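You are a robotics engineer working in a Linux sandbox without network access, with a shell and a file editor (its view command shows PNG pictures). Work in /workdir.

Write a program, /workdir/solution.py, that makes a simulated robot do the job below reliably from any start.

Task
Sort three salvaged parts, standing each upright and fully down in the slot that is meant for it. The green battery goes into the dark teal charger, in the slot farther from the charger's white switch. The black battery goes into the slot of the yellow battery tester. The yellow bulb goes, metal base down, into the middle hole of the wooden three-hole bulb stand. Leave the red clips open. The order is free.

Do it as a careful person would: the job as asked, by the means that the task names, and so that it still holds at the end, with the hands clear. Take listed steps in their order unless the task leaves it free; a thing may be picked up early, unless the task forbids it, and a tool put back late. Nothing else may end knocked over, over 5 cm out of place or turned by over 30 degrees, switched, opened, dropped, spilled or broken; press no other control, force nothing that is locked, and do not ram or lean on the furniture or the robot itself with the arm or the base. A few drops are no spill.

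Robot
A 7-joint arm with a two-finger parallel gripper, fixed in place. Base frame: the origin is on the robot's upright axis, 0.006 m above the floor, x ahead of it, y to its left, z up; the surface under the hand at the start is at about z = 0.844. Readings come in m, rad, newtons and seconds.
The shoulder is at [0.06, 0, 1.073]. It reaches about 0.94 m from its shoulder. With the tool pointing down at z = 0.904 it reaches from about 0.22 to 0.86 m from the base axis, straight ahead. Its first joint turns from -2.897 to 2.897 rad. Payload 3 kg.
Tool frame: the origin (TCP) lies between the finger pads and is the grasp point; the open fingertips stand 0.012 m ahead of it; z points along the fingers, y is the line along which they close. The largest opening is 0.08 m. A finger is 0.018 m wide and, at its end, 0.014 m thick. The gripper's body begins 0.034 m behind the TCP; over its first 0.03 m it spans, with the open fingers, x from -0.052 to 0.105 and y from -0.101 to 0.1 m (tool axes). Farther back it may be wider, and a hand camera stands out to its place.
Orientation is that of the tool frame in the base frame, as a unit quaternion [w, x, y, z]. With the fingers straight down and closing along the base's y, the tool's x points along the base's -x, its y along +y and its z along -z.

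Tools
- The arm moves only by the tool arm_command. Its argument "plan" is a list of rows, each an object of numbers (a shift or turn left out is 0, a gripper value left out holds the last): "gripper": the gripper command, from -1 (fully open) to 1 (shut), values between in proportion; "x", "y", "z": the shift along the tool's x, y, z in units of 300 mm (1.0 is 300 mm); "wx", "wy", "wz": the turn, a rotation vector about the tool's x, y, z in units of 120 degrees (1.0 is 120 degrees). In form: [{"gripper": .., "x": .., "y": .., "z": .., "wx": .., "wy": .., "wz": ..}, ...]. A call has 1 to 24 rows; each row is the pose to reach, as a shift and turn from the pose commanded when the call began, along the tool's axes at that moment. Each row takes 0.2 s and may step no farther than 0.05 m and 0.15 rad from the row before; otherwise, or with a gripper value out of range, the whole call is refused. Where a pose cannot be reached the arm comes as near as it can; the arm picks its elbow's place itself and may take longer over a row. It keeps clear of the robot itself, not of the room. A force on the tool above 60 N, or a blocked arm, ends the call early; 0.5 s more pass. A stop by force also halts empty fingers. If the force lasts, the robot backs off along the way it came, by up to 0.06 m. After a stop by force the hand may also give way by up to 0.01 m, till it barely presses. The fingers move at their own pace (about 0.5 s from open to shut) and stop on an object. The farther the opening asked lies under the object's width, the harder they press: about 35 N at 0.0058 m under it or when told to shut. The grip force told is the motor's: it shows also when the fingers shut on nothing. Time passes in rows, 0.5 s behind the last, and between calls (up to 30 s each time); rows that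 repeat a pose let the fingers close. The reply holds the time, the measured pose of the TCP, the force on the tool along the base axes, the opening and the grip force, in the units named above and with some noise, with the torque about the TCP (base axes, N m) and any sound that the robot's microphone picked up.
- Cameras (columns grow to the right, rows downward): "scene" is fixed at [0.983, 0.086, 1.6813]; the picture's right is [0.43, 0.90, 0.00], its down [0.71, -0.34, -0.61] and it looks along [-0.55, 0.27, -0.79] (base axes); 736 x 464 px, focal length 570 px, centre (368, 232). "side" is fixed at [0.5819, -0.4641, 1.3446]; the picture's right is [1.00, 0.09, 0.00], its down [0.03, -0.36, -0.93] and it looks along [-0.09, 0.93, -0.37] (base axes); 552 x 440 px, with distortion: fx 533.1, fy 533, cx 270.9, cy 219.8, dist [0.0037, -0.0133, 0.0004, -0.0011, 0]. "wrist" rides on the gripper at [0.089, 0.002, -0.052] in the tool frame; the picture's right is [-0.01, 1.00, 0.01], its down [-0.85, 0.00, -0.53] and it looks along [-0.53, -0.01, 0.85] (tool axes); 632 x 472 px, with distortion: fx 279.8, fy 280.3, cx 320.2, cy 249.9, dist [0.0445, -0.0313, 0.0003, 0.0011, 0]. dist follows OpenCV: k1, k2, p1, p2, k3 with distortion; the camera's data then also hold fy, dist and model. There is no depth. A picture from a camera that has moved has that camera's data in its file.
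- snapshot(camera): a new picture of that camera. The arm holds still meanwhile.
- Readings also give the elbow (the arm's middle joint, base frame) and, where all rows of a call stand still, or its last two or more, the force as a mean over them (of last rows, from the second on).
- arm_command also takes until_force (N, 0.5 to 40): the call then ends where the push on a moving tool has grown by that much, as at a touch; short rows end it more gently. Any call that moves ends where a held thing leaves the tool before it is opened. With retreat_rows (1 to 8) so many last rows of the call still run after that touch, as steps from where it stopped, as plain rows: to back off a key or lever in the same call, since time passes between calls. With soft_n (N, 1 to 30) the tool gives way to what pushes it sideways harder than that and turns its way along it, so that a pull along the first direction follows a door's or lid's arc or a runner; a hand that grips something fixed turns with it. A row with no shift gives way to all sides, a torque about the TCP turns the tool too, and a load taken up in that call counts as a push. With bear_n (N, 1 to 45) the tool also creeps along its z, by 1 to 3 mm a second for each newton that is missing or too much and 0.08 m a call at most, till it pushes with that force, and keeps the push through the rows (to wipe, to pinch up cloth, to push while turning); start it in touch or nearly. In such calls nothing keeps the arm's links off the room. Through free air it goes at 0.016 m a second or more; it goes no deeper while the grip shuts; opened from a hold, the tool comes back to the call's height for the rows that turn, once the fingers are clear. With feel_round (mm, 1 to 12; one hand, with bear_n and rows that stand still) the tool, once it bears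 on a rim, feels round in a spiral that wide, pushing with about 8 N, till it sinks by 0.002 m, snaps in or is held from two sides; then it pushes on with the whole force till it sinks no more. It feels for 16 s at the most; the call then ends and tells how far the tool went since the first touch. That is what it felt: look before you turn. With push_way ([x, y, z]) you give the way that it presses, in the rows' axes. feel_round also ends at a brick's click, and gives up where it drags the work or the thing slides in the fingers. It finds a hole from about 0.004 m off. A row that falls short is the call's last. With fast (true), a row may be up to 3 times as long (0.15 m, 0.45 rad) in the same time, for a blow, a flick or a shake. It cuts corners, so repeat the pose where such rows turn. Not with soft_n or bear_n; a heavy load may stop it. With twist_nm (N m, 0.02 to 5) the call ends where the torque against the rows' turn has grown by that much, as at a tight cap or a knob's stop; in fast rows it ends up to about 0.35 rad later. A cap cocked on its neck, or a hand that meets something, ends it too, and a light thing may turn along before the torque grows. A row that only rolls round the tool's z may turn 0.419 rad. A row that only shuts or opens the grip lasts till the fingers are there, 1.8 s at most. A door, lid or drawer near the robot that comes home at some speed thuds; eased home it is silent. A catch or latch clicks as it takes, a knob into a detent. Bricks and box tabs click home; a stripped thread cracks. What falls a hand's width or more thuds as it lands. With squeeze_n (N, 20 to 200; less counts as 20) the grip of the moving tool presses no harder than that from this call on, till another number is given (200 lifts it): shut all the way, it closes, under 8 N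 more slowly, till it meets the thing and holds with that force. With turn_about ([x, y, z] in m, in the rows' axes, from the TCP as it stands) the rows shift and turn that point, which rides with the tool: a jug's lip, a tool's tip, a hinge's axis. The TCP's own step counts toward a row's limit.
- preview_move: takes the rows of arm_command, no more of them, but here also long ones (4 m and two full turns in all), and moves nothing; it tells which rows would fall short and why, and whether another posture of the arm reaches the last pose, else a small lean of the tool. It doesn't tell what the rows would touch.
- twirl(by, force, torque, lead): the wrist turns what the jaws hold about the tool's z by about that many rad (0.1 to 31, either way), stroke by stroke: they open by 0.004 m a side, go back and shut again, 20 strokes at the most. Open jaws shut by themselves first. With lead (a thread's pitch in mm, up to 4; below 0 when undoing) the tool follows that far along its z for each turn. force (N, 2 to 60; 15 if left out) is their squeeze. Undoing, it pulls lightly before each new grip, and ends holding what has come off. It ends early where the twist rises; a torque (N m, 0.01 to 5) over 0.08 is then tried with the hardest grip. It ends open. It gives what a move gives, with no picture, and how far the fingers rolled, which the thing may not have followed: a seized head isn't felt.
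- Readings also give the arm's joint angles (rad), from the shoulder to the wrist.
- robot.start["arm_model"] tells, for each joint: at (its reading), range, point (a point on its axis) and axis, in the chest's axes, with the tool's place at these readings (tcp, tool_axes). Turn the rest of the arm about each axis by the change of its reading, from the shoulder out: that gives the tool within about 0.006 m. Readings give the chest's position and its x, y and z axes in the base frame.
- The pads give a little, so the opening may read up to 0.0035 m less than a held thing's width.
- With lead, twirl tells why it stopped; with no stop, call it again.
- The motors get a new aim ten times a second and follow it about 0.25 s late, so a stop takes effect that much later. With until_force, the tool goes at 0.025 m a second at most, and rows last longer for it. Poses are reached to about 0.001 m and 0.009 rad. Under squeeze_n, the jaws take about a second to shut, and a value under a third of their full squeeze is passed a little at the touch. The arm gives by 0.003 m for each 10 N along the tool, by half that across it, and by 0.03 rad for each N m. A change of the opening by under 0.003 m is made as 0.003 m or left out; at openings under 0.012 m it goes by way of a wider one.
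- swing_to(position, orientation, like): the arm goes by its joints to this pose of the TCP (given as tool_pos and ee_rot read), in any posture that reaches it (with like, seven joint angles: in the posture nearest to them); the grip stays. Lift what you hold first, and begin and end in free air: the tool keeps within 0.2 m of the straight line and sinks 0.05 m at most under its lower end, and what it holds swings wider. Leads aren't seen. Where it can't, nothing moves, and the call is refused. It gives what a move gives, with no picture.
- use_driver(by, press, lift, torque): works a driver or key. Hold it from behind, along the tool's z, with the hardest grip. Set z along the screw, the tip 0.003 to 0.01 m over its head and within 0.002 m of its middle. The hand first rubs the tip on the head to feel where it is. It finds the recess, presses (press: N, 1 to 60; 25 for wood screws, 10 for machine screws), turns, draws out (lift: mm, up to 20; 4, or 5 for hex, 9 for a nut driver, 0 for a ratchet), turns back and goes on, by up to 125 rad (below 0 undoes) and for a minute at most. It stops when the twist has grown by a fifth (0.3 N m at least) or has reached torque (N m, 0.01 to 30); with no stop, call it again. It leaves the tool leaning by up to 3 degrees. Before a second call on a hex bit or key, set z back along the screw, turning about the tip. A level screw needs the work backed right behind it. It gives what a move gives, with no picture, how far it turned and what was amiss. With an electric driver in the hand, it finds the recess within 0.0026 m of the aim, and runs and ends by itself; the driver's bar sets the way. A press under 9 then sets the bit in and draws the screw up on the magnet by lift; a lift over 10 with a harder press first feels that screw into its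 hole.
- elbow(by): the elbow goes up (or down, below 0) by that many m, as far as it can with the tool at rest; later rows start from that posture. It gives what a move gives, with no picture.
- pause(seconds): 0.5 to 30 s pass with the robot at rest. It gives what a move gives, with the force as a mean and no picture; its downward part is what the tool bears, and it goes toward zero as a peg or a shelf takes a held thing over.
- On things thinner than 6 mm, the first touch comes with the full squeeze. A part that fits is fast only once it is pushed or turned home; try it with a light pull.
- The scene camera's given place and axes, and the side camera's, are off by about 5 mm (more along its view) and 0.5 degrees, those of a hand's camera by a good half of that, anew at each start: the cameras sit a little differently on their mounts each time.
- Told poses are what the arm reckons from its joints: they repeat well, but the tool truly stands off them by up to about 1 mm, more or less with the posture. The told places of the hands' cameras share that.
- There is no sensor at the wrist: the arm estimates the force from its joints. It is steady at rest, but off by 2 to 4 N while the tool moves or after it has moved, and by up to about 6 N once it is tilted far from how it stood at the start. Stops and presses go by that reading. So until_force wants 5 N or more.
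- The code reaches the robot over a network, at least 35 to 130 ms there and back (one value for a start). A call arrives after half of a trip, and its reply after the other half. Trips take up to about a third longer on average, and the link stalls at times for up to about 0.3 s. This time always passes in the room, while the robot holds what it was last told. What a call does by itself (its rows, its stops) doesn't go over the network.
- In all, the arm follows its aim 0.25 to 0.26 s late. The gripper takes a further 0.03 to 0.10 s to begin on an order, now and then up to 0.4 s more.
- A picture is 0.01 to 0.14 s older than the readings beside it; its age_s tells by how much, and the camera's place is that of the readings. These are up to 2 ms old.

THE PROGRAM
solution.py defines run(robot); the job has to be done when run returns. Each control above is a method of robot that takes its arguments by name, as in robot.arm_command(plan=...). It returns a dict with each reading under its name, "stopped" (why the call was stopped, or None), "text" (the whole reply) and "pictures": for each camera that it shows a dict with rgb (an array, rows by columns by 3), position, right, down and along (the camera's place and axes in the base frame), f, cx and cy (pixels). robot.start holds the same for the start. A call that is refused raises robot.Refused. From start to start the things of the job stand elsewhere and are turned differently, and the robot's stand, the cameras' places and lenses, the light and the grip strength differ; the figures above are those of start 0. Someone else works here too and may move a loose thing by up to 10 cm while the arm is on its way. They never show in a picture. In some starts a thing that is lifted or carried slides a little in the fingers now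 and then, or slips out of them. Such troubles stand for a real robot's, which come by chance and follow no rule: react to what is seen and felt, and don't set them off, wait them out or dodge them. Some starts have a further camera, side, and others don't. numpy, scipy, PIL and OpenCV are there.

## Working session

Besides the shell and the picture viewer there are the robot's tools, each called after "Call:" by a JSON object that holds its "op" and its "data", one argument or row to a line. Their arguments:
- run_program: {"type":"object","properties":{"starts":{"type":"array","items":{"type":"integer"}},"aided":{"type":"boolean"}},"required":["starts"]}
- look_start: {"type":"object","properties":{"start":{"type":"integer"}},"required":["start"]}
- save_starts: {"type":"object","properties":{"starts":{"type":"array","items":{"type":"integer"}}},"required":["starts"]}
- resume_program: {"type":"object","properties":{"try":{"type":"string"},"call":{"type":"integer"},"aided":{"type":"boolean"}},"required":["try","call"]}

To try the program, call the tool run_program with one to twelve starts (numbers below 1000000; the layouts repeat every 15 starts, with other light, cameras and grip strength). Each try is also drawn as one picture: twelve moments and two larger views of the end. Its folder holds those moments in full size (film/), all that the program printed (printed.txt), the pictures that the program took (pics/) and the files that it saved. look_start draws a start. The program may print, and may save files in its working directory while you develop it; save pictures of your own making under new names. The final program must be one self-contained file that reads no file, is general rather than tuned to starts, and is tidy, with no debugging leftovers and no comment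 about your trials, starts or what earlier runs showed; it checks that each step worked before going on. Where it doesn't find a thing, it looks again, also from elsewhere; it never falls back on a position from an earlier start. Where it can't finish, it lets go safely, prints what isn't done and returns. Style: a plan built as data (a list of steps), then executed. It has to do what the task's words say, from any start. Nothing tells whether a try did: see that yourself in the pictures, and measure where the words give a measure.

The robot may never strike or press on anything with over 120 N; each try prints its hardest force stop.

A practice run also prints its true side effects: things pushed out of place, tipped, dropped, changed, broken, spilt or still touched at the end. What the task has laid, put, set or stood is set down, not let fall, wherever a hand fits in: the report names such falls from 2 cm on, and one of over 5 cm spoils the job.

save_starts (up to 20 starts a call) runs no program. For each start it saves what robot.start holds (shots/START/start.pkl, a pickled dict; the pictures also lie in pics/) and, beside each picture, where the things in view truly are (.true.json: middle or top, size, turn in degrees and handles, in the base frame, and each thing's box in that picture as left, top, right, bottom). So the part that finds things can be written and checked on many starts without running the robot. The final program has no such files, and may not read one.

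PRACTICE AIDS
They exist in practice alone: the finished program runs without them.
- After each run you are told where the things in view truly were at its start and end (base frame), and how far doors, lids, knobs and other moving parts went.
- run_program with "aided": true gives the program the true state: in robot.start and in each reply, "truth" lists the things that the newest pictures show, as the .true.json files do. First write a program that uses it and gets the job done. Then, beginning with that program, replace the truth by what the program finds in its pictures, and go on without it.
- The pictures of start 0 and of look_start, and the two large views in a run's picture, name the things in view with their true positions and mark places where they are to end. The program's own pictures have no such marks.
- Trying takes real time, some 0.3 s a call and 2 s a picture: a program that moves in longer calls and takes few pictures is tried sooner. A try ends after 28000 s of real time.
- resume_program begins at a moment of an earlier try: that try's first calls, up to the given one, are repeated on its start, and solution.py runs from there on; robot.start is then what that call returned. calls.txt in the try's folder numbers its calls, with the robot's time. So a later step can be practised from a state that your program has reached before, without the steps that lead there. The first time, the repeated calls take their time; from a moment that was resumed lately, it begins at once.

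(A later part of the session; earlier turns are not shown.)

```bash
cd /workdir/dev; cat parts/a_head.py parts/g_bench.py parts/h_mover.py parts/j_plan.py
```

```text
"""Stands two batteries and a bulb upright in the holders meant for them."""
import itertools
from collections import Counter, namedtuple
from contextlib import suppress
from functools import partial
from operator import attrgetter

import cv2
import numpy as np
from scipy import ndimage
from scipy.optimize import least_squares
from scipy.spatial.transform import Rotation

UP = np.array([0.0, 0.0, 1.0])
Pose = namedtuple("Pose", "p R")
NO_SPHERES = np.zeros((0, 4))


class Trouble(Exception):
    """A step did not work out; that uses up so many of the attempts at its goal."""

    cost = 1


class Stuck(Trouble):
    """Every way has been tried, so another attempt is unlikely to help."""

    cost = 3


class NoWay(Trouble):
    """The arm cannot get there."""


class PartLost(Trouble):
    """The part is no longer where it should be, so its handling has to begin anew."""


# ---------------------------------------------------------------- geometry

def unit(v):
    return v / np.linalg.norm(v, axis=-1, keepdims=True)


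def ramp(value, nought, one):
    return np.clip((value - nought) / (one - nought), 0, 1)


def turn(vector):
    """The rotation matrix of a rotation vector."""
    return cv2.Rodrigues(np.asarray(vector, float))[0]


def turn_vector(matrix):
    return Rotation.from_matrix(matrix).as_rotvec()


def heading(angle):
    return np.array([np.cos(angle), np.sin(angle), 0.0])


def bearing(v):
    return np.arctan2(v[1], v[0])


def wrapped(angle):
    return (angle + np.pi) % (2 * np.pi) - np.pi


def apart(a, b):
    return np.linalg.norm(a - b, axis=-1)


def least_turn(a, b):
    """The least turn that takes one direction to another."""
    return Rotation.align_vectors([b], [a])[0].as_matrix()


def upright(pose):
    return pose.R[2, 2] > 0.85


def leaning(pose):
    return upright(pose) and pose.R[2, 2] < 0.99


def shifted(pose, by):
    return Pose(pose.p + by, pose.R)


def compose(outer, inner):
    return Pose(outer.p + outer.R @ inner.p, outer.R @ inner.R)


def invert(pose):
    return Pose(-pose.R.T @ pose.p, pose.R.T)


def hand_axes(yaw, pitch=0.0, roll=0.0):
    """Fingers down with the camera toward yaw; pitch raises the camera, roll a finger."""
    x = heading(yaw)
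    return np.column_stack([x, np.cross(-UP, x), -UP]) @ turn([0, pitch, 0]) @ turn([roll, 0, 0])


def fingertip_depth(axes):
    """How far the fingers' lowest corner lies under the grasp point."""
    return np.abs(axes[2]) @ [0.009, 0, 0.012]


def beads(a, b, radius, gap):
    """Spheres (x, y, z, radius) strung from a to b."""
    count = int(np.ceil(np.linalg.norm(np.subtract(b, a)) / gap)) + 1
    return np.column_stack([np.linspace(a, b, count), np.full(count, radius)])


def slab(corner, side_a, side_b, radius, gap):
    """Spheres that cover a rectangle."""
    return np.vstack([beads(s[:3], s[:3] + side_b, radius, gap)
                      for s in beads(corner, np.add(corner, side_a), radius, gap)])


def placed(spheres, pose):
    return np.column_stack([spheres[:, :3] @ pose.R.T + pose.p, spheres[:, 3]])


# ---------------------------------------------------------------- what is known of the bench

class Bench:
    """The places of the things, as the pictures have shown them."""

    ENOUGH_SUPPORT, ROUGH_SUPPORT = 0.5, 0.12
    NEAR, FARTHEST = 0.13, 0.98
    NOMINAL_HEIGHT = 0.85

    def __init__(self):
        self.table = self.NOMINAL_HEIGHT
        self.poses = {}
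        self.may_lie = set()
        self.wall = NO_SPHERES
        self.mount, self.calibrated = Mount(), False

    def bodies(self, without=None):
        return np.vstack([NO_SPHERES] + [placed(THINGS[name].body, pose)
                                         for name, pose in self.poses.items() if name != without])

    def room(self, without=None, raised=0.0, more=NO_SPHERES):
        return Room(np.vstack([self.bodies(without), self.wall, more]), self.table + raised)

    def screens(self, name):
        """The tall things that may hide the named one."""
        spheres = self.bodies(name if name in PARTS else None)
        return spheres[spheres[:, 2] > self.table + 0.03]

    def possible(self, name, pose):
        """Tells whether a thing can be there: in reach, off the wall and, if a part, off the charger and the tester."""
        holders = [placed(THINGS[holder].body, self.poses[holder])
                   for holder in ("charger", "tester") if name in PARTS and holder in self.poses]
        return (np.hypot(*pose.p[:2]) < self.FARTHEST and apart(self.wall[:, :3], pose.p).min(initial=1) > 0.06
                and all(apart(body[:, :2], pose.p[:2]).min() > 0.014 for body in holders))

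    def candidates(self, name, views, centre, reach):
        """Rough places of a thing, those first on which the views agree best."""
        spots = [THINGS[name].spot(view, self.table, centre, reach) for view in views]
        if name in self.may_lie:
            spots = [found + THINGS[name].spot(view, self.table, centre, reach, fallen=True)
                     for found, view in zip(spots, views)]
        ranked = []
        for spot in itertools.chain(*spots):
            if spot.score > 0.05 and self.possible(name, spot.pose):
                votes = [max((other.score * np.exp(-(apart(other.pose.p, spot.pose.p) / 0.022) ** 2)
                              for other in others if other.pose.R[:, 2] @ spot.pose.R[:, 2] > 0.9), default=0)
                         for others in spots]
                ranked.append(Spot(sum(votes) - 0.8 * max(votes) + 0.1 * spot.score, spot.pose))
        best = []
        for spot in sorted(ranked, key=lambda spot: -spot.score):
            if spot.score > 0.1 and all(apart(spot.pose.p, other.pose.p) > 0.1 * reach for other in best):
                best.append(spot)
        note("candidates", name, len(views), [(round(float(s.score), 2), s.pose.p) for s in best[:3]])
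        return [spot.pose for spot in best[:3]]

    def measure(self, name, views, guess, reaches=(14, 5, 2, 0, 0)):
        """Fits a thing to the views; None where it is not there."""
        edges, slack = THINGS[name].edges, slack_of(guess) if name in PARTS else [0.006, 0.006, 0.006, 0, 0, 0.1]
        if name in PARTS and upright(guess) and guess.p[2] + PARTS[name].foot > self.table + 0.009:
            edges = partial(clear_of_collar, name)
        fit = Fit(edges, guess, slack, views, self.screens(name), weight=0.6)
        adjust([fit], reaches)
        note("measure", name, len(views), fit.pose.p, "moved", ((fit.pose.p - guess.p) * 1e3).round(1), "support %.2f" % fit.support(), "" if upright(guess) else fit.pose.R[:, 2], FIT=(name, fit))
        return fit if fit.support() > (self.ENOUGH_SUPPORT if self.calibrated else self.ROUGH_SUPPORT) else None

    def locate(self, name, views, guess):
        """Notes the place, near the guess, at which a thing fits the views best."""
        places = [guess] + self.candidates(name, views, guess.p, self.NEAR)
        fits = filter(None, (self.measure(name, views, place) for place in places))
        best = max((fit for fit in fits if name not in PARTS or has_colour(name, fit)), key=Fit.support, default=None)
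        if best:
            self.poses[name] = best.pose
        return best

    def bare_places(self, views, near):
        """A few places on the table with nothing but wood round them, the roomiest and nearest first."""
        grid = level_grid(near, 0.3, 0.01, self.table)
        wood, shown = np.zeros((2, *grid.shape[:2]))
        for view in views:
            tone, seen = tones_at(view, grid)
            shown += seen
            wood += seen & (np.linalg.norm((tone - wood_tone(view, self.table)) * [0.4, 1.5, 1], axis=2) < 0.25)
        room = 0.01 * ndimage.distance_transform_edt(np.pad((wood > 0.7 * shown) & (shown > 1), 1))[1:-1, 1:-1]
        good = (room > 0.045) & (apart(grid, near) < 0.18)
        return [spot.pose.p for spot in best_apart(grid[good], 10 * room[good] - apart(grid[good], near), 0.03)]


# ---------------------------------------------------------------- getting about and looking

class Mover:
    """Takes the hand about the bench, clear of everything, and points its camera."""

    OVER_CLUTTER = 0.05
    LONGEST_SWING = np.array([0.6, 0.6, 0.6, 0.8, 0.6, 0.8, 1.0])

    def __init__(self, robot, bench):
        self.robot, self.bench, self.arm = robot, bench, Arm(robot)
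        self.kinematics = self.arm.kinematics
        self.load, self.trail = NO_SPHERES, []
        self.camera = compose(invert(self.arm.pose), View(robot.start["pictures"]["wrist"]).camera)

    def outward(self, point):
        return bearing(point - self.kinematics.shoulder)

    def snap(self):
        picture = self.robot.snapshot(camera="wrist")["pictures"]["wrist"]
        return self.bench.mount.add(View(picture, self.arm.pose, self.arm.opening, placed(self.load, self.arm.pose)))

    def snap_scene(self):
        return View(self.robot.snapshot(camera="scene")["pictures"]["scene"])

    def gap(self, room, joints):
        pose = self.kinematics.forward(joints)[0]
        return min(room.hand_gap(pose, self.arm.opening), room.links_gap(self.kinematics, joints),
                   room.spheres_gap(placed(self.load, pose)))

    def raised(self, joints):
        """A posture near this one with the hand high over the table and away from the wall."""
        pose = self.kinematics.forward(joints)[0]
        too_far = max(np.hypot(*(pose.p - self.kinematics.shoulder)[:2]) - 0.7, 0)
        too_low = max(self.bench.table + 0.22 - pose.p[2], 0)
        higher = self.kinematics.inverse(shifted(pose, too_low * UP - too_far * heading(self.outward(pose.p))), joints)
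        return joints if higher is None else higher

    def ways_out(self, joints):
        """Postures that lead, one after the other, from this one up into the free air near the robot."""
        higher = self.raised(joints)
        folded = np.array([self.outward(self.kinematics.forward(joints)[0].p), -0.1, 0.0, 2.05, 0.0, 1.15, joints[6]])
        return [higher, self.raised((higher + folded) / 2), folded]

    def route(self, goal, refused):
        """A short chain of postures to the goal that keeps clear and has no refused leg; it may begin by going back."""
        room = self.bench.room(raised=self.OVER_CLUTTER)
        ends, way_back = [(self.kinematics.forward(goal)[0].p, self.gap(room, goal))], []

        def clear(joints):
            at = self.kinematics.forward(joints)[0].p
            wanted = min([0.035] + [gap - 0.005 + 0.1 * apart(at, end) for end, gap in ends])
            return self.gap(room, joints) >= wanted

        def passable(a, b):
            between = np.linspace(a, b, 2 + int(np.abs(b - a).max() / 0.04))
            return not any(np.allclose([a, b], leg, atol=0.1) for leg in refused) and all(map(clear, between))

        for start in [self.arm.joints] + self.trail[:-6:-1]:
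            way_back.append(start)
            ends.append((self.kinematics.forward(start)[0].p, self.gap(room, start)))
            vias = self.ways_out(start) + self.ways_out(goal)[::-1]
            chains = [[*way_back, *chosen, goal]
                      for count in range(len(vias) + 1) for chosen in itertools.combinations(vias, count)]
            chains.sort(key=lambda chain: np.linalg.norm(np.diff(chain, axis=0), axis=1).sum() + 0.2 * len(chain))
            for chain in chains:
                if all(map(passable, chain, chain[1:])):
                    return chain
        raise NoWay("there is no free way for the arm")

    def travel(self, goal, joints=None):
        """Swings the arm to the goal, by another route wherever the robot refuses a leg."""
        joints = self.kinematics.posture(goal) if joints is None else joints
        if joints is None:
            raise NoWay("a place is out of the arm's reach")
        refused = []
        while len(refused) < 6:
            chain = self.route(joints, refused)
            try:
                for leg in zip(chain, chain[1:]):
                    self.swing(*leg, goal if leg[1] is joints else self.kinematics.forward(leg[1])[0])
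                note("travel", len(chain) - 1, self.arm.joints.round(2), "off", np.abs(self.arm.joints - joints).max().round(2))
                return
            except NoWay:
                refused.append(leg)
        raise NoWay("the robot refuses every way")

    def swing(self, start, end, goal):
        """Goes along one leg in short swings, since on long ones the robot may choose a way of its own."""
        count = int(np.abs((end - start) / self.LONGEST_SWING).max())
        for joints in np.linspace(start, end, count + 2)[1:-1]:
            self.check(self.arm.swing(self.kinematics.forward(joints)[0], joints))
        self.check(self.arm.swing(goal, end))
        self.trail.append(start)

    def line(self, goal, **options):
        self.check(self.arm.line(goal, **options))

    def check(self, stopped):
        if len(self.load) and self.arm.opening < self.load[:, 3].max():
            raise PartLost("it slipped out of the fingers")
        if stopped:
            raise Trouble(f"a move ended early ({stopped})")
        if apart(self.arm.pose.p, self.arm.aim.p) > 0.005:
            raise Trouble("the arm did not get to where it was sent")

    def viewpoints(self, name, target, side, slant, yaw):
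        """Poses of the hand from which its camera sees the target, with how far each is from the one asked."""
        out, screens = self.outward(target), self.bench.screens(name) + [0, 0, 0, 0.008]
        lowest = -0.15 if self.load[:, 3].max(initial=0) > 0.02 else 0.08
        leans = np.array(list(itertools.product(np.arange(-6, 6) * np.pi / 6, np.arange(-1, 5) * 0.2, (-0.3, 0, 0.3))))
        all_axes = [hand_axes(out + yaw + turned, pitch, roll) for turned, pitch, roll in leans]
        for farther, steeper, aside in itertools.product((0, 0.25, 0.6), (0, 0.35), (0, -0.35, 0.5, 1.0, 1.5)):
            ahead, angle = heading(out + side + np.copysign(1, side) * aside), slant * (1 - steeper)
            sight = np.sin(angle) * ahead - np.cos(angle) * UP
            eye = target - THINGS[name].distance * (1 + farther) * sight
            hidden = behind_spheres(eye, (target - 0.03 * sight)[None], screens)[0]
            sight_cost = 10 * hidden + 2 * farther + 2 * steeper + 0.4 * abs(aside)
            for lean, axes in zip(leans, all_axes):
                x, y, z = sight @ axes @ self.camera.R
                if abs(x) < 0.55 * z and -0.42 * z < y < lowest * z:
                    cost = sight_cost + 0.6 * np.abs(lean).sum() + np.hypot(x, y + 0.2)
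                    yield cost, Pose(eye - axes @ self.camera.p, axes)

    def look(self, name, pose, side, slant, yaw=-0.6):
        """Takes a picture of a thing; side and yaw are the sight's and the hand's angles against the way out."""
        room = self.bench.room(raised=self.OVER_CLUTTER)
        options = self.viewpoints(name, pose.p + pose.R @ THINGS[name].middle, side, slant, yaw)
        least, best = np.inf, None
        for cost, hand in sorted(options, key=lambda option: option[0]):
            if cost > least - 0.2:
                break
            joints = self.kinematics.posture(hand) if room.hand_gap(hand, self.arm.opening) > 0.025 else None
            cost += 4 * self.kinematics.strain(joints)
            if cost < least and self.gap(room, joints) > 0.025:
                least, best = cost, (hand, joints)
        if not best:
            raise NoWay(f"there is no place from which to see the {name}")
        note("look", name, side, round(least, 2))
        self.travel(*best)
        return self.snap()

    def overview(self, angle, pitch):
        """Takes a wide picture of the bench, looking outward from high over its near side."""
        place = self.kinematics.shoulder * [1, 1, 0] + 0.42 * heading(angle) + (self.bench.table + 0.3) * UP
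        self.travel(Pose(place, hand_axes(angle + np.pi, pitch)))
        return self.snap()


# ---------------------------------------------------------------- the plan

Step = namedtuple("Step", "goal action arguments fallback")
SURVEYING = "surveying the bench"
SORTING = [("yellow bulb", "bulb stand"), ("black battery", "tester"), ("green battery", "charger")]
# Each action, and the action from which to go on when it fails.
PREPARING = [(Worker.survey, Worker.survey),
             (Worker.calibrate, Worker.survey),
             (Worker.find_wall, Worker.survey)]
HANDLING = [(Worker.clear_hand, Worker.clear_hand),
            (Worker.find_holder, Worker.clear_hand),
            (Worker.find_part, Worker.clear_hand),
            (Worker.stand_up, Worker.clear_hand),
            (Worker.choose_grip, Worker.clear_hand),
            (Worker.grasp, Worker.clear_hand),
            (Worker.lift, Worker.clear_hand),
            (Worker.carry, Worker.carry),
            (Worker.insert, Worker.carry),
            (Worker.release, Worker.inspect),
            (Worker.inspect, Worker.inspect)]
ATTEMPTS = 6


def build_plan():
    """The sorting is in the plan twice: a part that had to be left may be free once the others are away."""
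    preparing = [Step(SURVEYING, action, (), fallback) for action, fallback in PREPARING]
    sorting = [Step(f"standing the {part} in the {holder}", action, (part, holder), fallback)
               for part, holder in SORTING for action, fallback in HANDLING]
    return preparing + 2 * sorting + [Step("taking the hand away", Worker.withdraw, (), Worker.withdraw)]


def pursue(steps, worker):
    """Takes the steps toward one goal, and goes back where one fails, till the attempts are used up."""
    actions, index, used = [step.action for step in steps], 0, 0
    while index < len(steps):
        step = steps[index]
        try:
            note("STEP", step.action.__name__, step.arguments)
            step.action(worker, *step.arguments)
            index += 1
        except Trouble as trouble:
            note("TROUBLE", trouble, SNAP=())
            used += trouble.cost
            if used >= ATTEMPTS:
                raise
            print(f"Trying again: {step.goal}, as {trouble}.")
            index = 0 if isinstance(trouble, PartLost) else actions.index(step.fallback)


def execute(plan, worker):
    """Pursues each goal that is not yet reached; gives those that are left, with the reasons."""
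    undone = {step.goal: "the bench was not surveyed" for step in plan}
    for goal, steps in itertools.groupby(plan, attrgetter("goal")):
        if goal in undone:
            try:
                pursue(list(steps), worker)
                del undone[goal]
            except Trouble as trouble:
                undone[goal] = str(trouble)
                worker.give_up()
        if SURVEYING in undone:
            break
    return undone


def run(robot):
    for goal, reason in execute(build_plan(), Worker(robot)).items():
        print(f"Not done: {goal}, as {reason}.")
```

```bash
cd /workdir/dev; sed -n 1,250p parts/i_worker.py
```

```text
# ---------------------------------------------------------------- the steps of the job

Grip = namedtuple("Grip", "pitch roll yaw")
Choice = namedtuple("Choice", "merit pose how")
by_merit = attrgetter("merit")
LIFT = 0.033
HARDEST_PUSH = 46


class Worker:
    """The steps of which the plan is made; each checks its outcome and raises Trouble if it is bad."""

    def __init__(self, robot):
        self.bench = Bench()
        self.mover = Mover(robot, self.bench)
        self.arm, self.kinematics = self.mover.arm, self.mover.kinematics
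        scene = View(robot.start["pictures"]["scene"])
        eye, sight = scene.camera.p, scene.camera.R[:, 2]
        self.ahead = self.mover.outward(eye + sight * (self.bench.table - eye[2]) / sight[2])
        places = [place.p for name in THINGS for place in self.candidates(name, [scene])[:1]]
        if places:
            self.ahead = self.mover.outward(np.median(places, axis=0))
        self.finger_fits = []
        self.grip = self.pick = self.held = self.in_hand = self.taken_from = None
        self.stood_at, self.rim_touches = {}, Counter()

    # ------------------------------------------------------------ finding

    def look_around(self, spread):
        angles = self.ahead + np.linspace(spread, -spread, 4)
        return list(map(self.mover.overview, angles, (0, -0.3, 0, -0.3))) + [self.mover.snap_scene()]

    def candidates(self, name, views):
        return self.bench.candidates(name, views, self.kinematics.shoulder + 0.55 * heading(self.ahead), 0.55)

    def guesses(self, name):
        """Where to look for a thing: where it was last seen, then where ever wider searches show it."""
        if name in self.bench.poses:
            yield self.bench.poses[name]
        self.bench.may_lie |= {name} & PARTS.keys()
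        for spread in (0.35, 0.7):
            yield from self.candidates(name, self.look_around(spread))

    def find(self, name, looks):
        """Looks at a thing from two sides or more and measures its place."""
        for guess in self.guesses(name):
            for turned in (0.0, 0.4):
                try:
                    views = [self.mover.look(name, guess, side + turned, *rest) for side, *rest in looks]
                except NoWay:
                    continue
                fit = self.bench.locate(name, views, guess)
                if fit:
                    return fit
                places = self.bench.candidates(name, views[-1:], guess.p, Bench.NEAR)
                if not places:
                    break
                guess = places[0]
        raise Stuck(f"the {name} was not found")

    def survey(self):
        """Finds everything roughly, and from its fingers how the wrist camera sits."""
        views = self.look_around(0.35)
        tool = Pose(np.zeros(3), np.eye(3))
        self.finger_fits = [Fit(partial(finger_edges, side), tool, np.zeros(6), views[:-1], rides=True)
                            for side in (1, -1)]
        adjust(self.finger_fits, (35, 10, 3, 0), self.bench.mount)
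        note("mount", self.bench.mount.amounts * Mount.SLACK * 1e3, np.array([f.support() for f in self.finger_fits]))
        for name in THINGS:
            for place in self.candidates(name, views)[:1]:
                self.bench.poses[name] = place
        if "charger" in self.bench.poses:
            self.bench.wall = placed(WALL_BODY, self.bench.poses["charger"])

    def calibrate(self):
        """Measures the wrist camera's place and the table's height, with the tester as a gauge."""
        gauge = self.find("tester", [(-0.9, 0.5, np.pi), (1.2, 0.5, -np.pi / 2), (0.0, 0.1, -0.3)])
        for fit in self.finger_fits:
            fit.views = fit.views + gauge.views
        adjust(self.finger_fits + [gauge], (6, 2, 0, 0), self.bench.mount)
        note("mount", self.bench.mount.amounts * Mount.SLACK * 1e3, np.array([f.support() for f in self.finger_fits + [gauge]]), FIT=("tester", gauge))
        if gauge.support() < Bench.ENOUGH_SUPPORT:
            raise Trouble("the pictures of the tester do not agree")
        self.bench.poses["tester"] = gauge.pose
        self.bench.table, self.bench.calibrated = gauge.pose.p[2] - TESTER_HEIGHT, True

    def find_wall(self):
        self.find_holder(None, "charger")
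        self.bench.wall = placed(WALL_BODY, self.bench.poses["charger"])

    def find_holder(self, part, holder):
        self.find(holder, [(0.9, 0.4), (-0.9, 0.4)])

    def find_part(self, part, holder):
        """Finds the part, and from the same pictures the other parts that stand near it."""
        fit = self.find(part, [(0.7, 0.6), (-0.7, 0.6)])
        for other in PARTS.keys() & self.bench.poses.keys() - {part}:
            if apart(self.bench.poses[other].p, fit.pose.p) < 0.15:
                self.bench.locate(other, fit.views, self.bench.poses[other])

    def still_there(self, name, view, tolerance):
        known = self.bench.poses[name]
        fit = self.bench.measure(name, [view], known, reaches=(5, 2, 0))
        return fit is not None and apart(fit.pose.p[:2], known.p[:2]) < tolerance

    # ------------------------------------------------------------ choosing the grip

    def seat(self, part, holder):
        """The part's pose when it is fully down."""
        return Pose(self.bench.poses[holder].p - PARTS[part].foot * UP, np.eye(3))

    def back_of(self, holder):
        """The direction of the holder's far side."""
        pose = self.bench.poses[holder]
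        flipped = holder == "bulb stand" and pose.R[:, 1] @ heading(self.mover.outward(pose.p)) < 0
        return bearing(pose.R[:, 1]) + np.pi * flipped

    def merit(self, room, pose, opening, lift=LIFT):
        """How freely the hand can come to a pose, lift from it and back out of it; 0 where it cannot."""
        poses = [pose, shifted(pose, lift * UP)] + [shifted(pose, -back * pose.R[:, 2]) for back in (0.03, 0.07)]
        gap = min(room.hand_gap(each, opening) for each in poses)
        joints = self.kinematics.posture(pose) if gap > 0.001 else None
        if joints is None:
            return 0.0
        postures = [self.kinematics.inverse(each, joints) for each in poses]
        if any(posture is None or np.abs(posture - joints).max() > 0.7 for posture in postures):
            return 0.0
        links = min(room.links_gap(self.kinematics, posture) for posture in postures)
        strain = max(map(self.kinematics.strain, postures))
        return np.sqrt(ramp(gap, 0.001, 0.015) * ramp(links, 0.005, 0.025)) * np.exp(-1.5 * strain)

    def best_yaw(self, room, stance, hand, *how):
        """Turns the hand's pose, given in a standing part's frame, round the part to where it does best."""
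        best = Choice(0.0, None, None)
        for turned in sorted(np.radians(np.arange(-180, 180, 7.5)), key=abs):
            share = 1 - 0.1 * abs(turned)
            if share < best.merit:
                break
            pose = compose(Pose(stance.p, stance.R @ turn(UP * turned)), hand)
            best = max(best, Choice(share * self.merit(room, pose, *how), pose, turned), key=by_merit)
        return best

    def choose_grip(self, part, holder):
        """Chooses a lean of the hand that leaves room both where the part is and where it goes."""
        room, stance = self.bench.room(without=part), self.bench.poses[part]
        back, opening, best = self.back_of(holder), PARTS[part].opening, 0.0

        def hand(*angles):
            return Pose(PARTS[part].waist * UP - hand_axes(*angles) @ PARTS[part].in_hand, hand_axes(*angles))

        for pitch, roll, square in np.radians(PARTS[part].grips):
            put = self.best_yaw(room, self.seat(part, holder), hand(back + square, pitch, roll), opening)
            if put.merit > best:
                yaw = self.mover.outward(stance.p) + square - 0.2
                pick = self.best_yaw(room, stance, hand(yaw, pitch, roll), opening)
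                if put.merit * pick.merit > best:
                    best, self.grip, self.pick = put.merit * pick.merit, Grip(pitch, roll, square + put.how), pick.pose
        if not best:
            raise Stuck(f"there is no room for the hand round the {part} or the {holder}")
        note("grip", np.degrees(self.grip), round(best, 2), "pick yaw %.0f" % np.degrees(wrapped(bearing(self.pick.R[:, 0]) - self.mover.outward(stance.p))))

    def put_axes(self, holder):
        return hand_axes(self.back_of(holder) + self.grip.yaw, self.grip.pitch, self.grip.roll)

    # ------------------------------------------------------------ taking up

    def hold(self, part, in_hand):
        self.held, self.in_hand = part, in_hand
        self.mover.load = placed(THINGS[part].body, in_hand) if part else NO_SPHERES

    def holding(self):
        return bool(self.held) and self.arm.opening > PARTS[self.held].width / 2

    def approach(self, part, opening):
        """Brings the open fingers round the part, and sees on the way that it is still there."""
        self.arm.fingers(opening)
        above = shifted(self.pick, -0.07 * self.pick.R[:, 2])
        self.mover.travel(above, self.kinematics.inverse(above, self.kinematics.posture(self.pick)))
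        if not self.still_there(part, self.mover.snap(), 0.005):
            raise PartLost("it has been moved")
        self.mover.line(self.pick, step=0.01, until_force=10)
        if upright(self.bench.poses[part]) and not self.still_there(part, self.mover.snap(), 0.003):
            raise PartLost("it has been moved")
        if self.pick.p[2] < self.bench.table + 0.027 and self.arm.feel(shifted(self.pick, -0.01 * UP), 6):
            self.arm.line(shifted(self.arm.aim, 0.0005 * UP))

    def close(self, part):
        self.arm.fingers(0, squeeze_n=PARTS[part].squeeze)
        origin, axes = compose(invert(self.arm.pose), self.bench.poses[part])
        by_ends = abs(axes[1, 2]) > 0.9
        if abs(self.arm.opening - (PARTS[part].top - PARTS[part].foot if by_ends else PARTS[part].width)) > 0.004:
            raise PartLost("the fingers did not close on it")
        if not by_ends:
            axis = unit(axes[:, 2] * [1, PARTS[part] is BULB, 1])
            x = unit(np.cross([0, 1, 0], axis))
            origin, axes = origin * [1, 0, 1], np.column_stack([x, np.cross(axis, x), axis])
        self.taken_from = self.bench.poses.pop(part)
        self.hold(part, Pose(origin, axes))

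    def grasp(self, part, holder):
        if not leaning(self.bench.poses[part]):
            self.stood_at[part] = self.bench.poses[part]
        self.approach(part, PARTS[part].opening)
        self.close(part)

    def lift(self, part, holder=None):
        """Lifts the part clear, and sees that it has stayed between the fingers."""
        taken = self.in_hand
        self.mover.line(shifted(self.pick, LIFT * UP), step=0.008)
        self.measure_in_hand(self.mover.snap())
        if apart(self.in_hand.p, taken.p) > 0.007:
            raise PartLost("it slid in the fingers")
        self.mover.line(shifted(self.arm.aim, -0.05 * self.pick.R[:, 2]), step=0.015)

    def measure_in_hand(self, view):
        """Sees how far the part has slid or turned between the fingers."""
        best, pose = Bench.ENOUGH_SUPPORT, self.in_hand
        for slid, *turned in PARTS[self.held].slips if upright(self.taken_from) else [(0, 0, 0)]:
            guess = compose(self.in_hand, Pose(-slid * UP, turn([*turned, 0])))
            fit = Fit(THINGS[self.held].edges, guess, PARTS[self.held].play, [view], rides=True, weight=0.5)
            adjust([fit], (10, 4, 1, 0))
            if fit.support() > best + 0.02:
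                best, pose = fit.support(), fit.pose
                note("in hand", (fit.pose.p * 1e3).round(1), np.degrees(turn_vector(self.in_hand.R.T @ fit.pose.R)[:2]).round(1), "support %.2f" % fit.support(), FIT=(self.held, fit))
            if best > 0.88:
                break
        self.hold(self.held, pose)

    # ------------------------------------------------------------ setting down

    def hand_for(self, target, axes):
        """The hand's pose, near the given axes, at which the held part has the target's origin and axis."""
        axes = least_turn(axes @ self.in_hand.R[:, 2], target.R[:, 2]) @ axes
        return Pose(target.p - axes @ self.in_hand.p, axes)

    def carry(self, part, holder):
        """Brings the part to where the camera sees both it and the slot, and checks both."""
        for _ in range(3):
            put = self.hand_for(self.seat(part, holder), self.put_axes(holder))
            poses = [shifted(put, turn(UP * bearing(put.R[:, 0])) @ shift) for shift in PARTS[part].stand_offs]
            strains = [self.kinematics.strain(self.kinematics.posture(pose)) for pose in poses]
            self.mover.travel(poses[np.argmin(np.round(strains, 1))])
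            view = self.mover.snap()
            self.measure_in_hand(view)
            if self.still_there(holder, view, 0.002):
                return
            self.find_holder(part, holder)
        raise Trouble(f"the {holder} does not stay where it was")

    def lower(self, put, lowest, probes):
```

```bash
cd /workdir/dev; sed -n 250,490p parts/i_worker.py; cat parts/z_log.py
```

```text
    def lower(self, put, lowest, probes):
        """Lowers the part by touch, also a little to each side if need be; tells whether it got down."""
        for aside in [np.zeros(3)] + [0.002 * heading(2 * np.pi * k / probes) for k in range(probes)]:
            if aside.any():
                self.mover.line(shifted(put, (self.arm.aim.p[2] - put.p[2]) * UP + aside))
            touched = self.arm.feel(shifted(put, aside + max(lowest - put.p[2], -0.012) * UP), 7)
            note("short %.1f" % ((self.arm.pose.p[2] - put.p[2]) * 1e3), touched, self.arm.force, SNAP=(self.held, dict(SORTING)[self.held]))
            if not touched or self.arm.pose.p[2] - put.p[2] < PARTS[self.held].sunk or not self.holding():
                return True
            self.mover.line(shifted(self.arm.aim, 0.006 * UP))
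        return False

    def insert(self, part, holder):
        """Lowers the part into its slot, and pushes on till it stands or the fingertips are at the collar."""
        put = self.hand_for(self.seat(part, holder), self.put_axes(holder))
        above = shifted(put, (COLLAR_HEIGHT + 0.015) * UP)
        lowest = self.bench.poses[holder].p[2] + COLLAR_HEIGHT + fingertip_depth(put.R) + 0.0005
        width = self.arm.opening
        self.mover.line(above, step=0.015)
        if not self.lower(put, lowest, probes=6 * (self.rim_touches[part] % 2)):
            self.rim_touches[part] += 1
            self.draw_out(above, "it met the rim of the slot")
        if self.holding():
            self.arm.press_down(max(put.p[2] + 0.002, lowest + 0.001), HARDEST_PUSH)
            note("home %.1f" % ((self.arm.pose.p[2] - put.p[2]) * 1e3), SNAP=(part, holder))
            if PARTS[part] is BULB and abs(self.arm.opening - width) > 0.00015:
                self.draw_out(above, "it turned in the fingers and would not stand straight")

    def draw_out(self, above, reason):
        """Lifts the part off its slot again, and gives up this try at inserting it."""
        self.mover.line(shifted(self.arm.aim, (above.p[2] + 0.005 - self.arm.aim.p[2]) * UP), step=0.008)
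        self.back_out(0.04)
        raise Trouble(reason)

    def touch(self, pose):
        """Brings the shut fingertips down on what lies under the pose; tells whether they met it."""
        self.arm.fingers(0)
        self.mover.travel(shifted(pose, 0.01 * UP - 0.06 * pose.R[:, 2]))
        self.mover.line(shifted(pose, 0.01 * UP), step=0.015)
        return self.arm.feel(shifted(pose, -0.012 * UP), 7)

    def back_out(self, distance=0.07):
        self.arm.line(shifted(self.arm.aim, -distance * self.arm.aim.R[:, 2]), step=0.015)

    def release(self, part, holder=None):
        origin, axes = compose(self.arm.pose, self.in_hand)
        self.bench.poses[part] = Pose(origin, np.eye(3) if upright(Pose(origin, axes)) else axes)
        self.hold(None, None)
        self.arm.fingers(self.arm.opening + 0.014)
        self.back_out()

    def set_down(self, target, axes):
        """Sets the held part down somewhere else than in its slot."""
        put = self.hand_for(target, axes)
        if apart(self.arm.pose.p, put.p) > 0.045:
            self.mover.travel(shifted(put, LIFT * UP - 0.05 * put.R[:, 2]))
            self.measure_in_hand(self.mover.snap())
            put = self.hand_for(target, axes)
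        self.mover.line(shifted(put, min(self.arm.aim.p[2] - put.p[2], LIFT) * UP), step=0.015)
        if PARTS[self.held] is BATTERY:
            self.arm.feel(shifted(put, -0.012 * UP), 6)
        elif not self.lower(put, self.bench.table, probes=6):
            raise Trouble("it could not be set down")
        self.release(self.held)

    def clear_hand(self, part=None, holder=None):
        """Puts a part that is still held back where it came from, and takes the hand out from among the things."""
        part = self.held
        if self.holding():
            self.set_down(self.taken_from, self.pick.R)
        elif part:
            self.bench.poses[part] = Pose(np.r_[self.arm.pose.p[:2], self.taken_from.p[2]], self.taken_from.R)
            self.bench.may_lie.add(part)
            self.hold(None, None)
            self.back_out(0.04)
            self.arm.fingers(PARTS[part].opening)
        elif self.bench.room().hand_gap(self.arm.pose, self.arm.opening) < 0.015:
            self.arm.fingers(self.arm.opening + 0.008)
            self.back_out()

    def give_up(self):
        """Empties the hand; a part that cannot be put back is lowered till it rests on something."""
        for _ in range(2):
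            with suppress(Trouble):
                self.clear_hand()
        if self.held:
            with suppress(Trouble):
                self.arm.feel(shifted(self.arm.aim, (self.bench.table - self.arm.aim.p[2]) * UP), 6)
                self.release(self.held)

    def withdraw(self):
        self.mover.overview(self.ahead, 0)

    # ------------------------------------------------------------ a part that has fallen over

    def low_pose(self, part, lying, grip):
        """The hand's pose, with its fingertips just over the floor, for a grip round a lying part."""
        axis = lying.R[:, 2]
        axes = hand_axes(bearing(axis) + grip.yaw + grip.skew, grip.pitch)
        raised = max(fingertip_depth(axes) - PARTS[part].width / 2, 0) + 0.003
        middle = lying.p + grip.along * axis + grip.aside * np.cross(UP, axis)
        return Pose(middle - raised / np.cos(grip.pitch) * axes[:, 2], axes)

    def best_low_grip(self, room, part, lying, grips):
        room = Room(room.spheres, room.table - 0.01)

        def weighed(grip):
            pose, squareness = self.low_pose(part, lying, grip), np.cos(grip.skew) ** 3 * np.cos(grip.pitch)
            return Choice(squareness * self.merit(room, pose, grip.opening), pose, grip)

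        return max(map(weighed, grips), key=by_merit)

    def roll_inward(self, room, part, tray):
        """Rolls a battery that lies along the tray's rim a little way off it, under the shut fingertips."""
        origin, axis = self.bench.poses[part].p, self.bench.poses[part].R[:, 2]
        inward = np.cross(UP, axis) * np.sign(np.cross(UP, axis) @ (tray.p - origin))
        tips = [(0, 0.014), (np.pi, 0.014), (np.pi / 2, 0.009), (-np.pi / 2, 0.009)]
        for overlap, (yaw, half_tip), along in itertools.product(
                (0.012, 0.008, 0.005, 0.002, -0.002), tips, (-0.017, -0.008, -0.026)):
            place = origin + along * axis + (half_tip - overlap) * inward
            on_top = Pose(np.r_[place[:2], tray.p[2] + 0.01], hand_axes(bearing(axis) + yaw))
            stroke = (0.008 + 1.3 * max(overlap, 0)) * inward
            if self.merit(room, on_top, 0) and self.merit(room, shifted(on_top, stroke), 0):
                note("roll", overlap, yaw, along)
                if self.touch(on_top):
                    self.mover.line(shifted(self.arm.aim, stroke - 0.001 * UP), step=0.003)
                self.back_out()
                return
        raise Stuck("it lies where the fingertips cannot get at it")

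    def lay_in_the_open(self, room, part, places, pick, grip):
        """Takes a lying part by whatever grip has room, and lays it where it can be turned upright."""
        lying, best = self.bench.poses[part], Choice(0.0, None, None)
        for place, turned in itertools.product(places[:4], np.radians(np.arange(0, 360, 15))):
            target = Pose(place + PARTS[part].width / 2 * UP, turn(UP * turned) @ lying.R)
            merit, put, _ = self.best_low_grip(room, part, target, [grip._replace(skew=0)])
            if merit > best.merit:
                merit *= self.best_low_grip(room, part, target, PARTS[part].turning).merit
                best = max(best, Choice(merit, put, target), key=by_merit)
        if not best.merit:
            raise Stuck("there is no room to lay it down")
        note("lay open", grip, round(best.merit, 2), best.how.p)
        self.pick = pick
        self.approach(part, grip.opening)
        self.close(part)
        self.mover.line(shifted(pick, LIFT * UP), step=0.008)
        self.mover.line(shifted(self.arm.aim, -0.05 * pick.R[:, 2]), step=0.015)
        self.set_down(best.how, best.pose.R)

    def turn_up(self, room, part, places, pick):
        """Takes a lying part from above and stands it, from the side, on the bare table or the bulb in its lamp."""
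        lying = self.bench.poses[part]
        if PARTS[part] is BULB:
            stances = [self.stood_at[part]] if part in self.stood_at else []
        else:
            stances = [Pose(place - BATTERY_FOOT * UP, np.eye(3)) for place in places]
        tip_up = turn(UP * (self.mover.outward(lying.p) - bearing(lying.R[:, 2]))) @ least_turn(lying.R[:, 2], UP)
        hand = compose(Pose(-tip_up @ lying.p, tip_up), pick)
        puts = [self.best_yaw(room, stance, hand, PARTS[part].opening)._replace(how=stance) for stance in stances]
        if not any(map(by_merit, puts)):
            raise Stuck("there is no room to stand it up")
        _, put, stance = max(puts, key=by_merit)
        note("turn up", stance.p, [round(put.merit, 2) for put in puts], self.kinematics.posture(put))
        self.pick = pick
        self.approach(part, PARTS[part].turning[0].opening)
        self.close(part)
        self.lift(part)
        self.set_down(stance, put.R)

    def stand_up(self, part, holder):
        """Sees to it that the part stands upright, so that it can be taken from above."""
        for _ in range(6):
            lying = self.bench.poses[part]
            if upright(lying):
                return
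            tray = self.find("tray", [(0.9, 0.3), (-0.9, 0.3)])
            room = self.bench.room(without=part, more=placed(TRAY_RIM, tray.pose))
            places = self.bench.bare_places(self.look_around(0.35), tray.pose.p - 0.16 * heading(self.ahead))
            turning = self.best_low_grip(room, part, lying, PARTS[part].turning)
            fetching = self.best_low_grip(room, part, lying, PARTS[part].fetching)
            if turning.merit > 0.3:
                self.turn_up(room, part, places, turning.pose)
            elif fetching.merit:
                self.lay_in_the_open(room, part, places, fetching.pose, fetching.how)
            elif PARTS[part] is BATTERY and np.all(np.abs((lying.p - tray.pose.p) @ tray.pose.R) < [0.1, 0.065, 0.02]):
                self.roll_inward(room, part, tray.pose)
            else:
                raise Stuck("it lies where the fingers cannot get round it")
            self.find_part(part, holder)
        raise Trouble("it does not stay upright")

    # ------------------------------------------------------------ checking

    def height_over_seat(self, part, holder):
        """How far the part is from fully down; it is lost unless it stands straight in its slot."""
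        seat = self.seat(part, holder)
        for sides in ((1.2, -1.2), (0.6, -0.6)):
            views = [self.mover.look(part, seat, side, 0.6) for side in sides]
            fits = [self.bench.measure(part, views, shifted(seat, height * UP), (8, 3, 0, 0))
                    for height in (0, 0.005, 0.012)]
            fit = max(filter(None, fits), key=Fit.support, default=None)
            if fit and apart(fit.pose.p[:2], seat.p[:2]) < 0.005:
                self.bench.poses[part] = fit.pose
                return fit.pose.p[2] - seat.p[2]
            self.find_holder(part, holder)
            seat = self.seat(part, holder)
        self.bench.may_lie.add(part)
        raise PartLost("it does not stand in its slot")

    def press_home(self, part, holder, height):
        """Presses a part that stands proud with the shut fingertips, as upright as there is room for."""
        room, stance = self.bench.room(without=part), self.bench.poses[part]
        leans = [hand_axes(self.back_of(holder), pitch) for pitch in np.radians(np.arange(0, 41, 8))]
        choices = [self.best_yaw(room, stance, Pose(PARTS[part].top * UP - axes @ [-0.004, 0, 0.011], axes), 0, 0.01)
                   for axes in leans]
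        merit, top, _ = max(choices, key=lambda choice: min(choice.merit, 0.4))
        note("press home", [round(choice.merit, 2) for choice in choices])
        if not merit:
            raise Stuck("there is no room to press it home")
        if self.touch(top):
            self.arm.press_down(self.arm.pose.p[2] - height + 0.001, HARDEST_PUSH)
        self.back_out()
        self.arm.fingers(PARTS[part].opening)

    def inspect(self, part, holder):
        """Sees that the part stands fully down in its slot."""
        height = self.height_over_seat(part, holder)
        note("height %.1f" % (height * 1e3))
        if height > 0.0013:
            self.press_home(part, holder, height)
            if self.height_over_seat(part, holder) > 0.002:
                raise Trouble("it does not go fully down")




import pickle, time, traceback
np.set_printoptions(precision=3, suppress=True, linewidth=200, legacy="1.25")
_run = run
_NAMES = {"tray": "battery tray", "charger": "left charger slot", "tester": "battery tester slot", "bulb stand": "middle bulb stand hole",
          "green battery": "rechargeable battery", "black battery": "alkaline battery", "yellow bulb": "light bulb"}


class _Spy:
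    def __init__(self, robot):
        self._r = robot; self.start = robot.start; self.Refused = robot.Refused; self.log = [("start", {}, robot.start)]; self.truth = []; self.t = time.process_time()
    def __getattr__(self, name):
        def call(**kw):
            cpu = time.process_time() - self.t
            try: r = getattr(self._r, name)(**kw)
            except self.Refused as e:
                note("REFUSED", e, [l for l in self.log if "tool_pos" in l[2]][-1][2]["joint angles"], np.round(kw.get("like", 0), 2)); raise
            if "tool_pos" in r:
                last = [l for l in self.log if "tool_pos" in l[2]][-1][2]; self.t = time.process_time()
                extra = r["time_s"] - last["time_s"] - min(cpu, 30) - 1.05 - 1.25 * np.abs(np.subtract(r["joint angles"], last["joint angles"])).max()
                r["extra"] = extra
                if "leant" in r["text"] or "sound" in r["text"]: note("HEARD", [l for l in r["text"].split("\n") if "leant" in l or "sound" in l])
            self.log.append((name, kw, r))
            if name == "snapshot": self.truth = r.get("truth", [])
            return r
        return call


def _true(name, near):
    c = [(np.array(t.get("centre") or t["top"]), t) for t in _spy.truth if t["name"] == _NAMES[name]]
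    return min(c, key=lambda c: apart(c[0], near)) if c else (None, None)


_lines, _fits = [], []
def note(*a, FIT=None, SNAP=None):
    a = list(a)
    if FIT:
        name, fit = FIT; P = fit.pose_in(fit.views[-1])
        c = P.p + P.R[:, 2] * (-.023 if name == "yellow bulb" else -.0168 if name in PARTS else 0)
        t, raw = _true(name, c)
        if t is not None: a += ["ERR", ((c - t) * 1e3).round(1)]
        for v, pts, nrm, found, trust in fit.sights:
            Q = fit.pose_in(v); u = v.project(pts @ Q.R.T + Q.p)
            k = next(i for i, l in enumerate(_spy.log) for p in l[2].get("pictures", {}).values() if p["rgb"].shape == v.rgb.shape and np.array_equal(p["rgb"][::40], v.rgb[::40]))
            _fits.append((len(_spy.log) - 1, name, k, u, (np.abs((u * nrm).sum(1) - found) < 1.0) & (trust > .1)))
    if SNAP is not None and "truth" in _spy.start:
        _spy.snapshot(camera="wrist")
        if SNAP:
            (p, raw), (h, _) = (_true(n, [l for l in _spy.log if "tool_pos" in l[2]][-1][2]["tool_pos"]) for n in SNAP)
            if p is not None and h is not None: a += ["TRUE OFFSET", ((p - h) * 1e3).round(), "tilt", raw["tilt"]]
    _lines.append("[%d] " % (len(_spy.log) - 1) + " ".join(str(x) for x in a))


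def run(robot):
    global _spy
    _spy = _Spy(robot)
    t = time.process_time()
    try:
        _run(_spy)
    except Exception as e:
        _lines.append(traceback.format_exc()); print("CRASH", repr(e))
    finally:
        for n, kw, r in _spy.log:
            for p in r.get("pictures", {}).values():
                p["rgb"] = cv2.imencode(".png", p["rgb"])[1]
        pickle.dump(_spy.log, open("log.pkl", "wb"))
        pickle.dump(_fits, open("fits.pkl", "wb"))
        open("notes.txt", "w").write("\n".join(_lines) + "\ncpu %.1f\n" % (time.process_time() - t))
```

```bash
cd /workdir; grep -h "colour" runs/0{2[0-9],30}_*/notes.txt | grep green | sed 's/.*battery//' | tr -d '[]' | awk '{print $2, $5, $2-$5}' | sort -k3 -n | tail -30; echo; grep -h "colour" runs/0{2[0-9],30}_*/notes.txt | grep black | sed 's/.*battery//' | tr -d '[]' | awk '{print $2, $5, $2-$5}' | sort -k3 -n | head -30; echo; grep -n "colour\|candidates green\|measure green" runs/030_start1001/notes.txt | tail -60 | cut -c1-220
```

```text
-0.157 0.18 -0.337
-0.155 0.18 -0.335
-0.155 0.18 -0.335
-0.139 0.18 -0.319
-0.139 0.18 -0.319
-0.137 0.18 -0.317
-0.137 0.18 -0.317
-0.146 0.17 -0.316
-0.146 0.17 -0.316
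-0.084 0.17 -0.254
-0.084 0.17 -0.254
-0.083 0.17 -0.253
-0.083 0.17 -0.253
-0.091 0.16 -0.251
-0.091 0.16 -0.251
-0.089 0.16 -0.249
-0.088 0.16 -0.248
-0.087 0.16 -0.247
-0.087 0.16 -0.247
-0.073 0.17 -0.243
-0.072 0.17 -0.242
-0.079 0.16 -0.239
-0.085 0.15 -0.235
-0.07 0.16 -0.23
-0.069 0.16 -0.229
-0.266 -0.08 -0.186
-0.53 -0.44 -0.09
-0.462 -0.38 -0.082
-0.404 -0.38 -0.024
-0.202 -0.32 0.118

-0.438 0.42 -0.858
-0.403 0.4 -0.803
-0.47 0.21 -0.68
-0.29 0.29 -0.58
-0.282 0.22 -0.502
-0.121 0.03 -0.151
-0.123 0.02 -0.143
-0.042 0.05 -0.092
-0.042 0.05 -0.092
-0.021 0.05 -0.071
-0.021 0.05 -0.071
0.009 0.08 -0.071
0.01 0.08 -0.07
-0.057 0.01 -0.067
-0.057 0.01 -0.067
-0.057 0.01 -0.067
0.015 0.08 -0.065
0.015 0.08 -0.065
0.005 0.06 -0.055
0.005 0.06 -0.055
-0.004 0.05 -0.054
-0.004 0.05 -0.054
-0.019 0.03 -0.049
-0.019 0.03 -0.049
-0.019 0.03 -0.049
-0.019 0.03 -0.049
0.022 0.07 -0.048
0.022 0.07 -0.048
0.003 0.05 -0.047
0.003 0.05 -0.047

434:[386] candidates green battery 2 []
435:[386] measure green battery 2 [0.447 0.126 0.883] moved [-0.2  0.2  1.5] support 0.80 
436:[386] colour green battery [ 4.222 -0.085  0.293] 0.54 0.15
437:[386] candidates green battery 1 []
442:[397] candidates green battery 5 [(1.38, array([0.448, 0.126, 0.884]))]
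447:[403] candidates green battery 2 [(0.11, array([0.447, 0.125, 0.882]))]
448:[403] measure green battery 2 [0.448 0.126 0.883] moved [ 0.1  0.3 -0.7] support 0.77 
449:[403] colour green battery [ 4.208 -0.069  0.286] 0.56 0.16
450:[403] measure green battery 2 [0.448 0.126 0.883] moved [0.3 1.  1.4] support 0.76 
451:[403] colour green battery [ 4.206 -0.07   0.285] 0.56 0.16
452:[403] candidates green battery 1 [(0.11, array([0.447, 0.125, 0.882]))]
457:[409] candidates green battery 2 [(0.15, array([0.447, 0.125, 0.883]))]
458:[409] measure green battery 2 [0.447 0.126 0.884] moved [0.  0.7 1.7] support 0.62 
459:[409] colour green battery [ 4.078 -0.139  0.332] 0.61 0.18
460:[409] measure green battery 2 [0.447 0.126 0.884] moved [0.  0.6 0.6] support 0.61 
461:[409] colour green battery [ 4.078 -0.139  0.332] 0.61 0.18
462:[409] candidates green battery 1 [(0.15, array([0.447, 0.125, 0.883]))]
467:[420] candidates green battery 5 [(1.8, array([0.447, 0.127, 0.885]))]
472:[426] candidates green battery 2 []
473:[426] measure green battery 2 [0.447 0.126 0.883] moved [ 0.8 -0.5 -2.2] support 0.80 
474:[426] colour green battery [ 4.228 -0.079  0.296] 0.5 0.16
475:[426] candidates green battery 1 []
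491:[436] candidates green battery 2 [(0.11, array([0.447, 0.126, 0.883]))]
492:[436] measure green battery 2 [0.447 0.126 0.883] moved [-0.3  0.1  1.5] support 0.81 
493:[436] colour green battery [ 4.185 -0.091  0.288] 0.56 0.16
494:[436] measure green battery 2 [0.447 0.126 0.883] moved [0.1 0.5 0.7] support 0.81 
495:[436] colour green battery [ 4.188 -0.091  0.291] 0.56 0.16
496:[436] candidates green battery 1 [(0.11, array([0.447, 0.126, 0.883]))]
501:[442] candidates green battery 2 [(0.17, array([0.447, 0.125, 0.883]))]
502:[442] measure green battery 2 [0.448 0.126 0.884] moved [0.2 0.3 0.8] support 0.67 
503:[442] colour green battery [ 4.22  -0.155  0.329] 0.61 0.18
504:[442] measure green battery 2 [0.448 0.126 0.884] moved [0.  0.7 0.8] support 0.65 
505:[442] colour green battery [ 4.22  -0.155  0.329] 0.61 0.18
506:[442] candidates green battery 1 [(0.17, array([0.447, 0.125, 0.883]))]
511:[453] candidates green battery 5 [(1.76, array([0.448, 0.127, 0.883]))]
516:[459] candidates green battery 2 [(0.15, array([0.447, 0.125, 0.882]))]
517:[459] measure green battery 2 [0.448 0.126 0.884] moved [-0.5 -0.9  0.6] support 0.76 
518:[459] colour green battery [ 4.225 -0.073  0.287] 0.57 0.17
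519:[459] measure green battery 2 [0.448 0.126 0.884] moved [0.2 0.9 1.3] support 0.76 
520:[459] colour green battery [ 4.226 -0.072  0.289] 0.57 0.17
521:[459] candidates green battery 1 [(0.15, array([0.447, 0.125, 0.882]))]
526:[465] candidates green battery 2 [(0.18, array([0.447, 0.125, 0.883]))]
527:[465] measure green battery 2 [0.447 0.126 0.884] moved [0.1 0.7 1.6] support 0.70 
528:[465] colour green battery [ 4.153 -0.157  0.334] 0.62 0.18
529:[465] measure green battery 2 [0.447 0.126 0.884] moved [-0.   0.6  0.7] support 0.69 
530:[465] colour green battery [ 4.153 -0.156  0.331] 0.62 0.19
531:[465] candidates green battery 1 [(0.18, array([0.447, 0.125, 0.883]))]
536:[476] candidates green battery 5 [(1.66, array([0.447, 0.126, 0.885]))]
541:[482] candidates green battery 2 [(0.11, array([0.448, 0.126, 0.883]))]
542:[482] measure green battery 2 [0.448 0.126 0.884] moved [ 0.5 -0.3 -1.4] support 0.78 
543:[482] colour green battery [ 4.143 -0.088  0.288] 0.55 0.16
544:[482] measure green battery 2 [0.448 0.126 0.883] moved [0.  0.6 0.9] support 0.80 
545:[482] colour green battery [ 4.142 -0.089  0.289] 0.55 0.16
546:[482] candidates green battery 1 [(0.11, array([0.448, 0.126, 0.883]))]
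551:[488] candidates green battery 2 [(0.17, array([0.447, 0.125, 0.883]))]
552:[488] measure green battery 2 [0.447 0.126 0.884] moved [-0.2  0.5  1.1] support 0.65 
553:[488] colour green battery [ 4.162 -0.157  0.335] 0.6 0.19
554:[488] measure green battery 2 [0.447 0.126 0.884] moved [0.  0.9 1. ] support 0.66 
555:[488] colour green battery [ 4.162 -0.157  0.335] 0.6 0.19
556:[488] candidates green battery 1 [(0.17, array([0.447, 0.125, 0.883]))]
```

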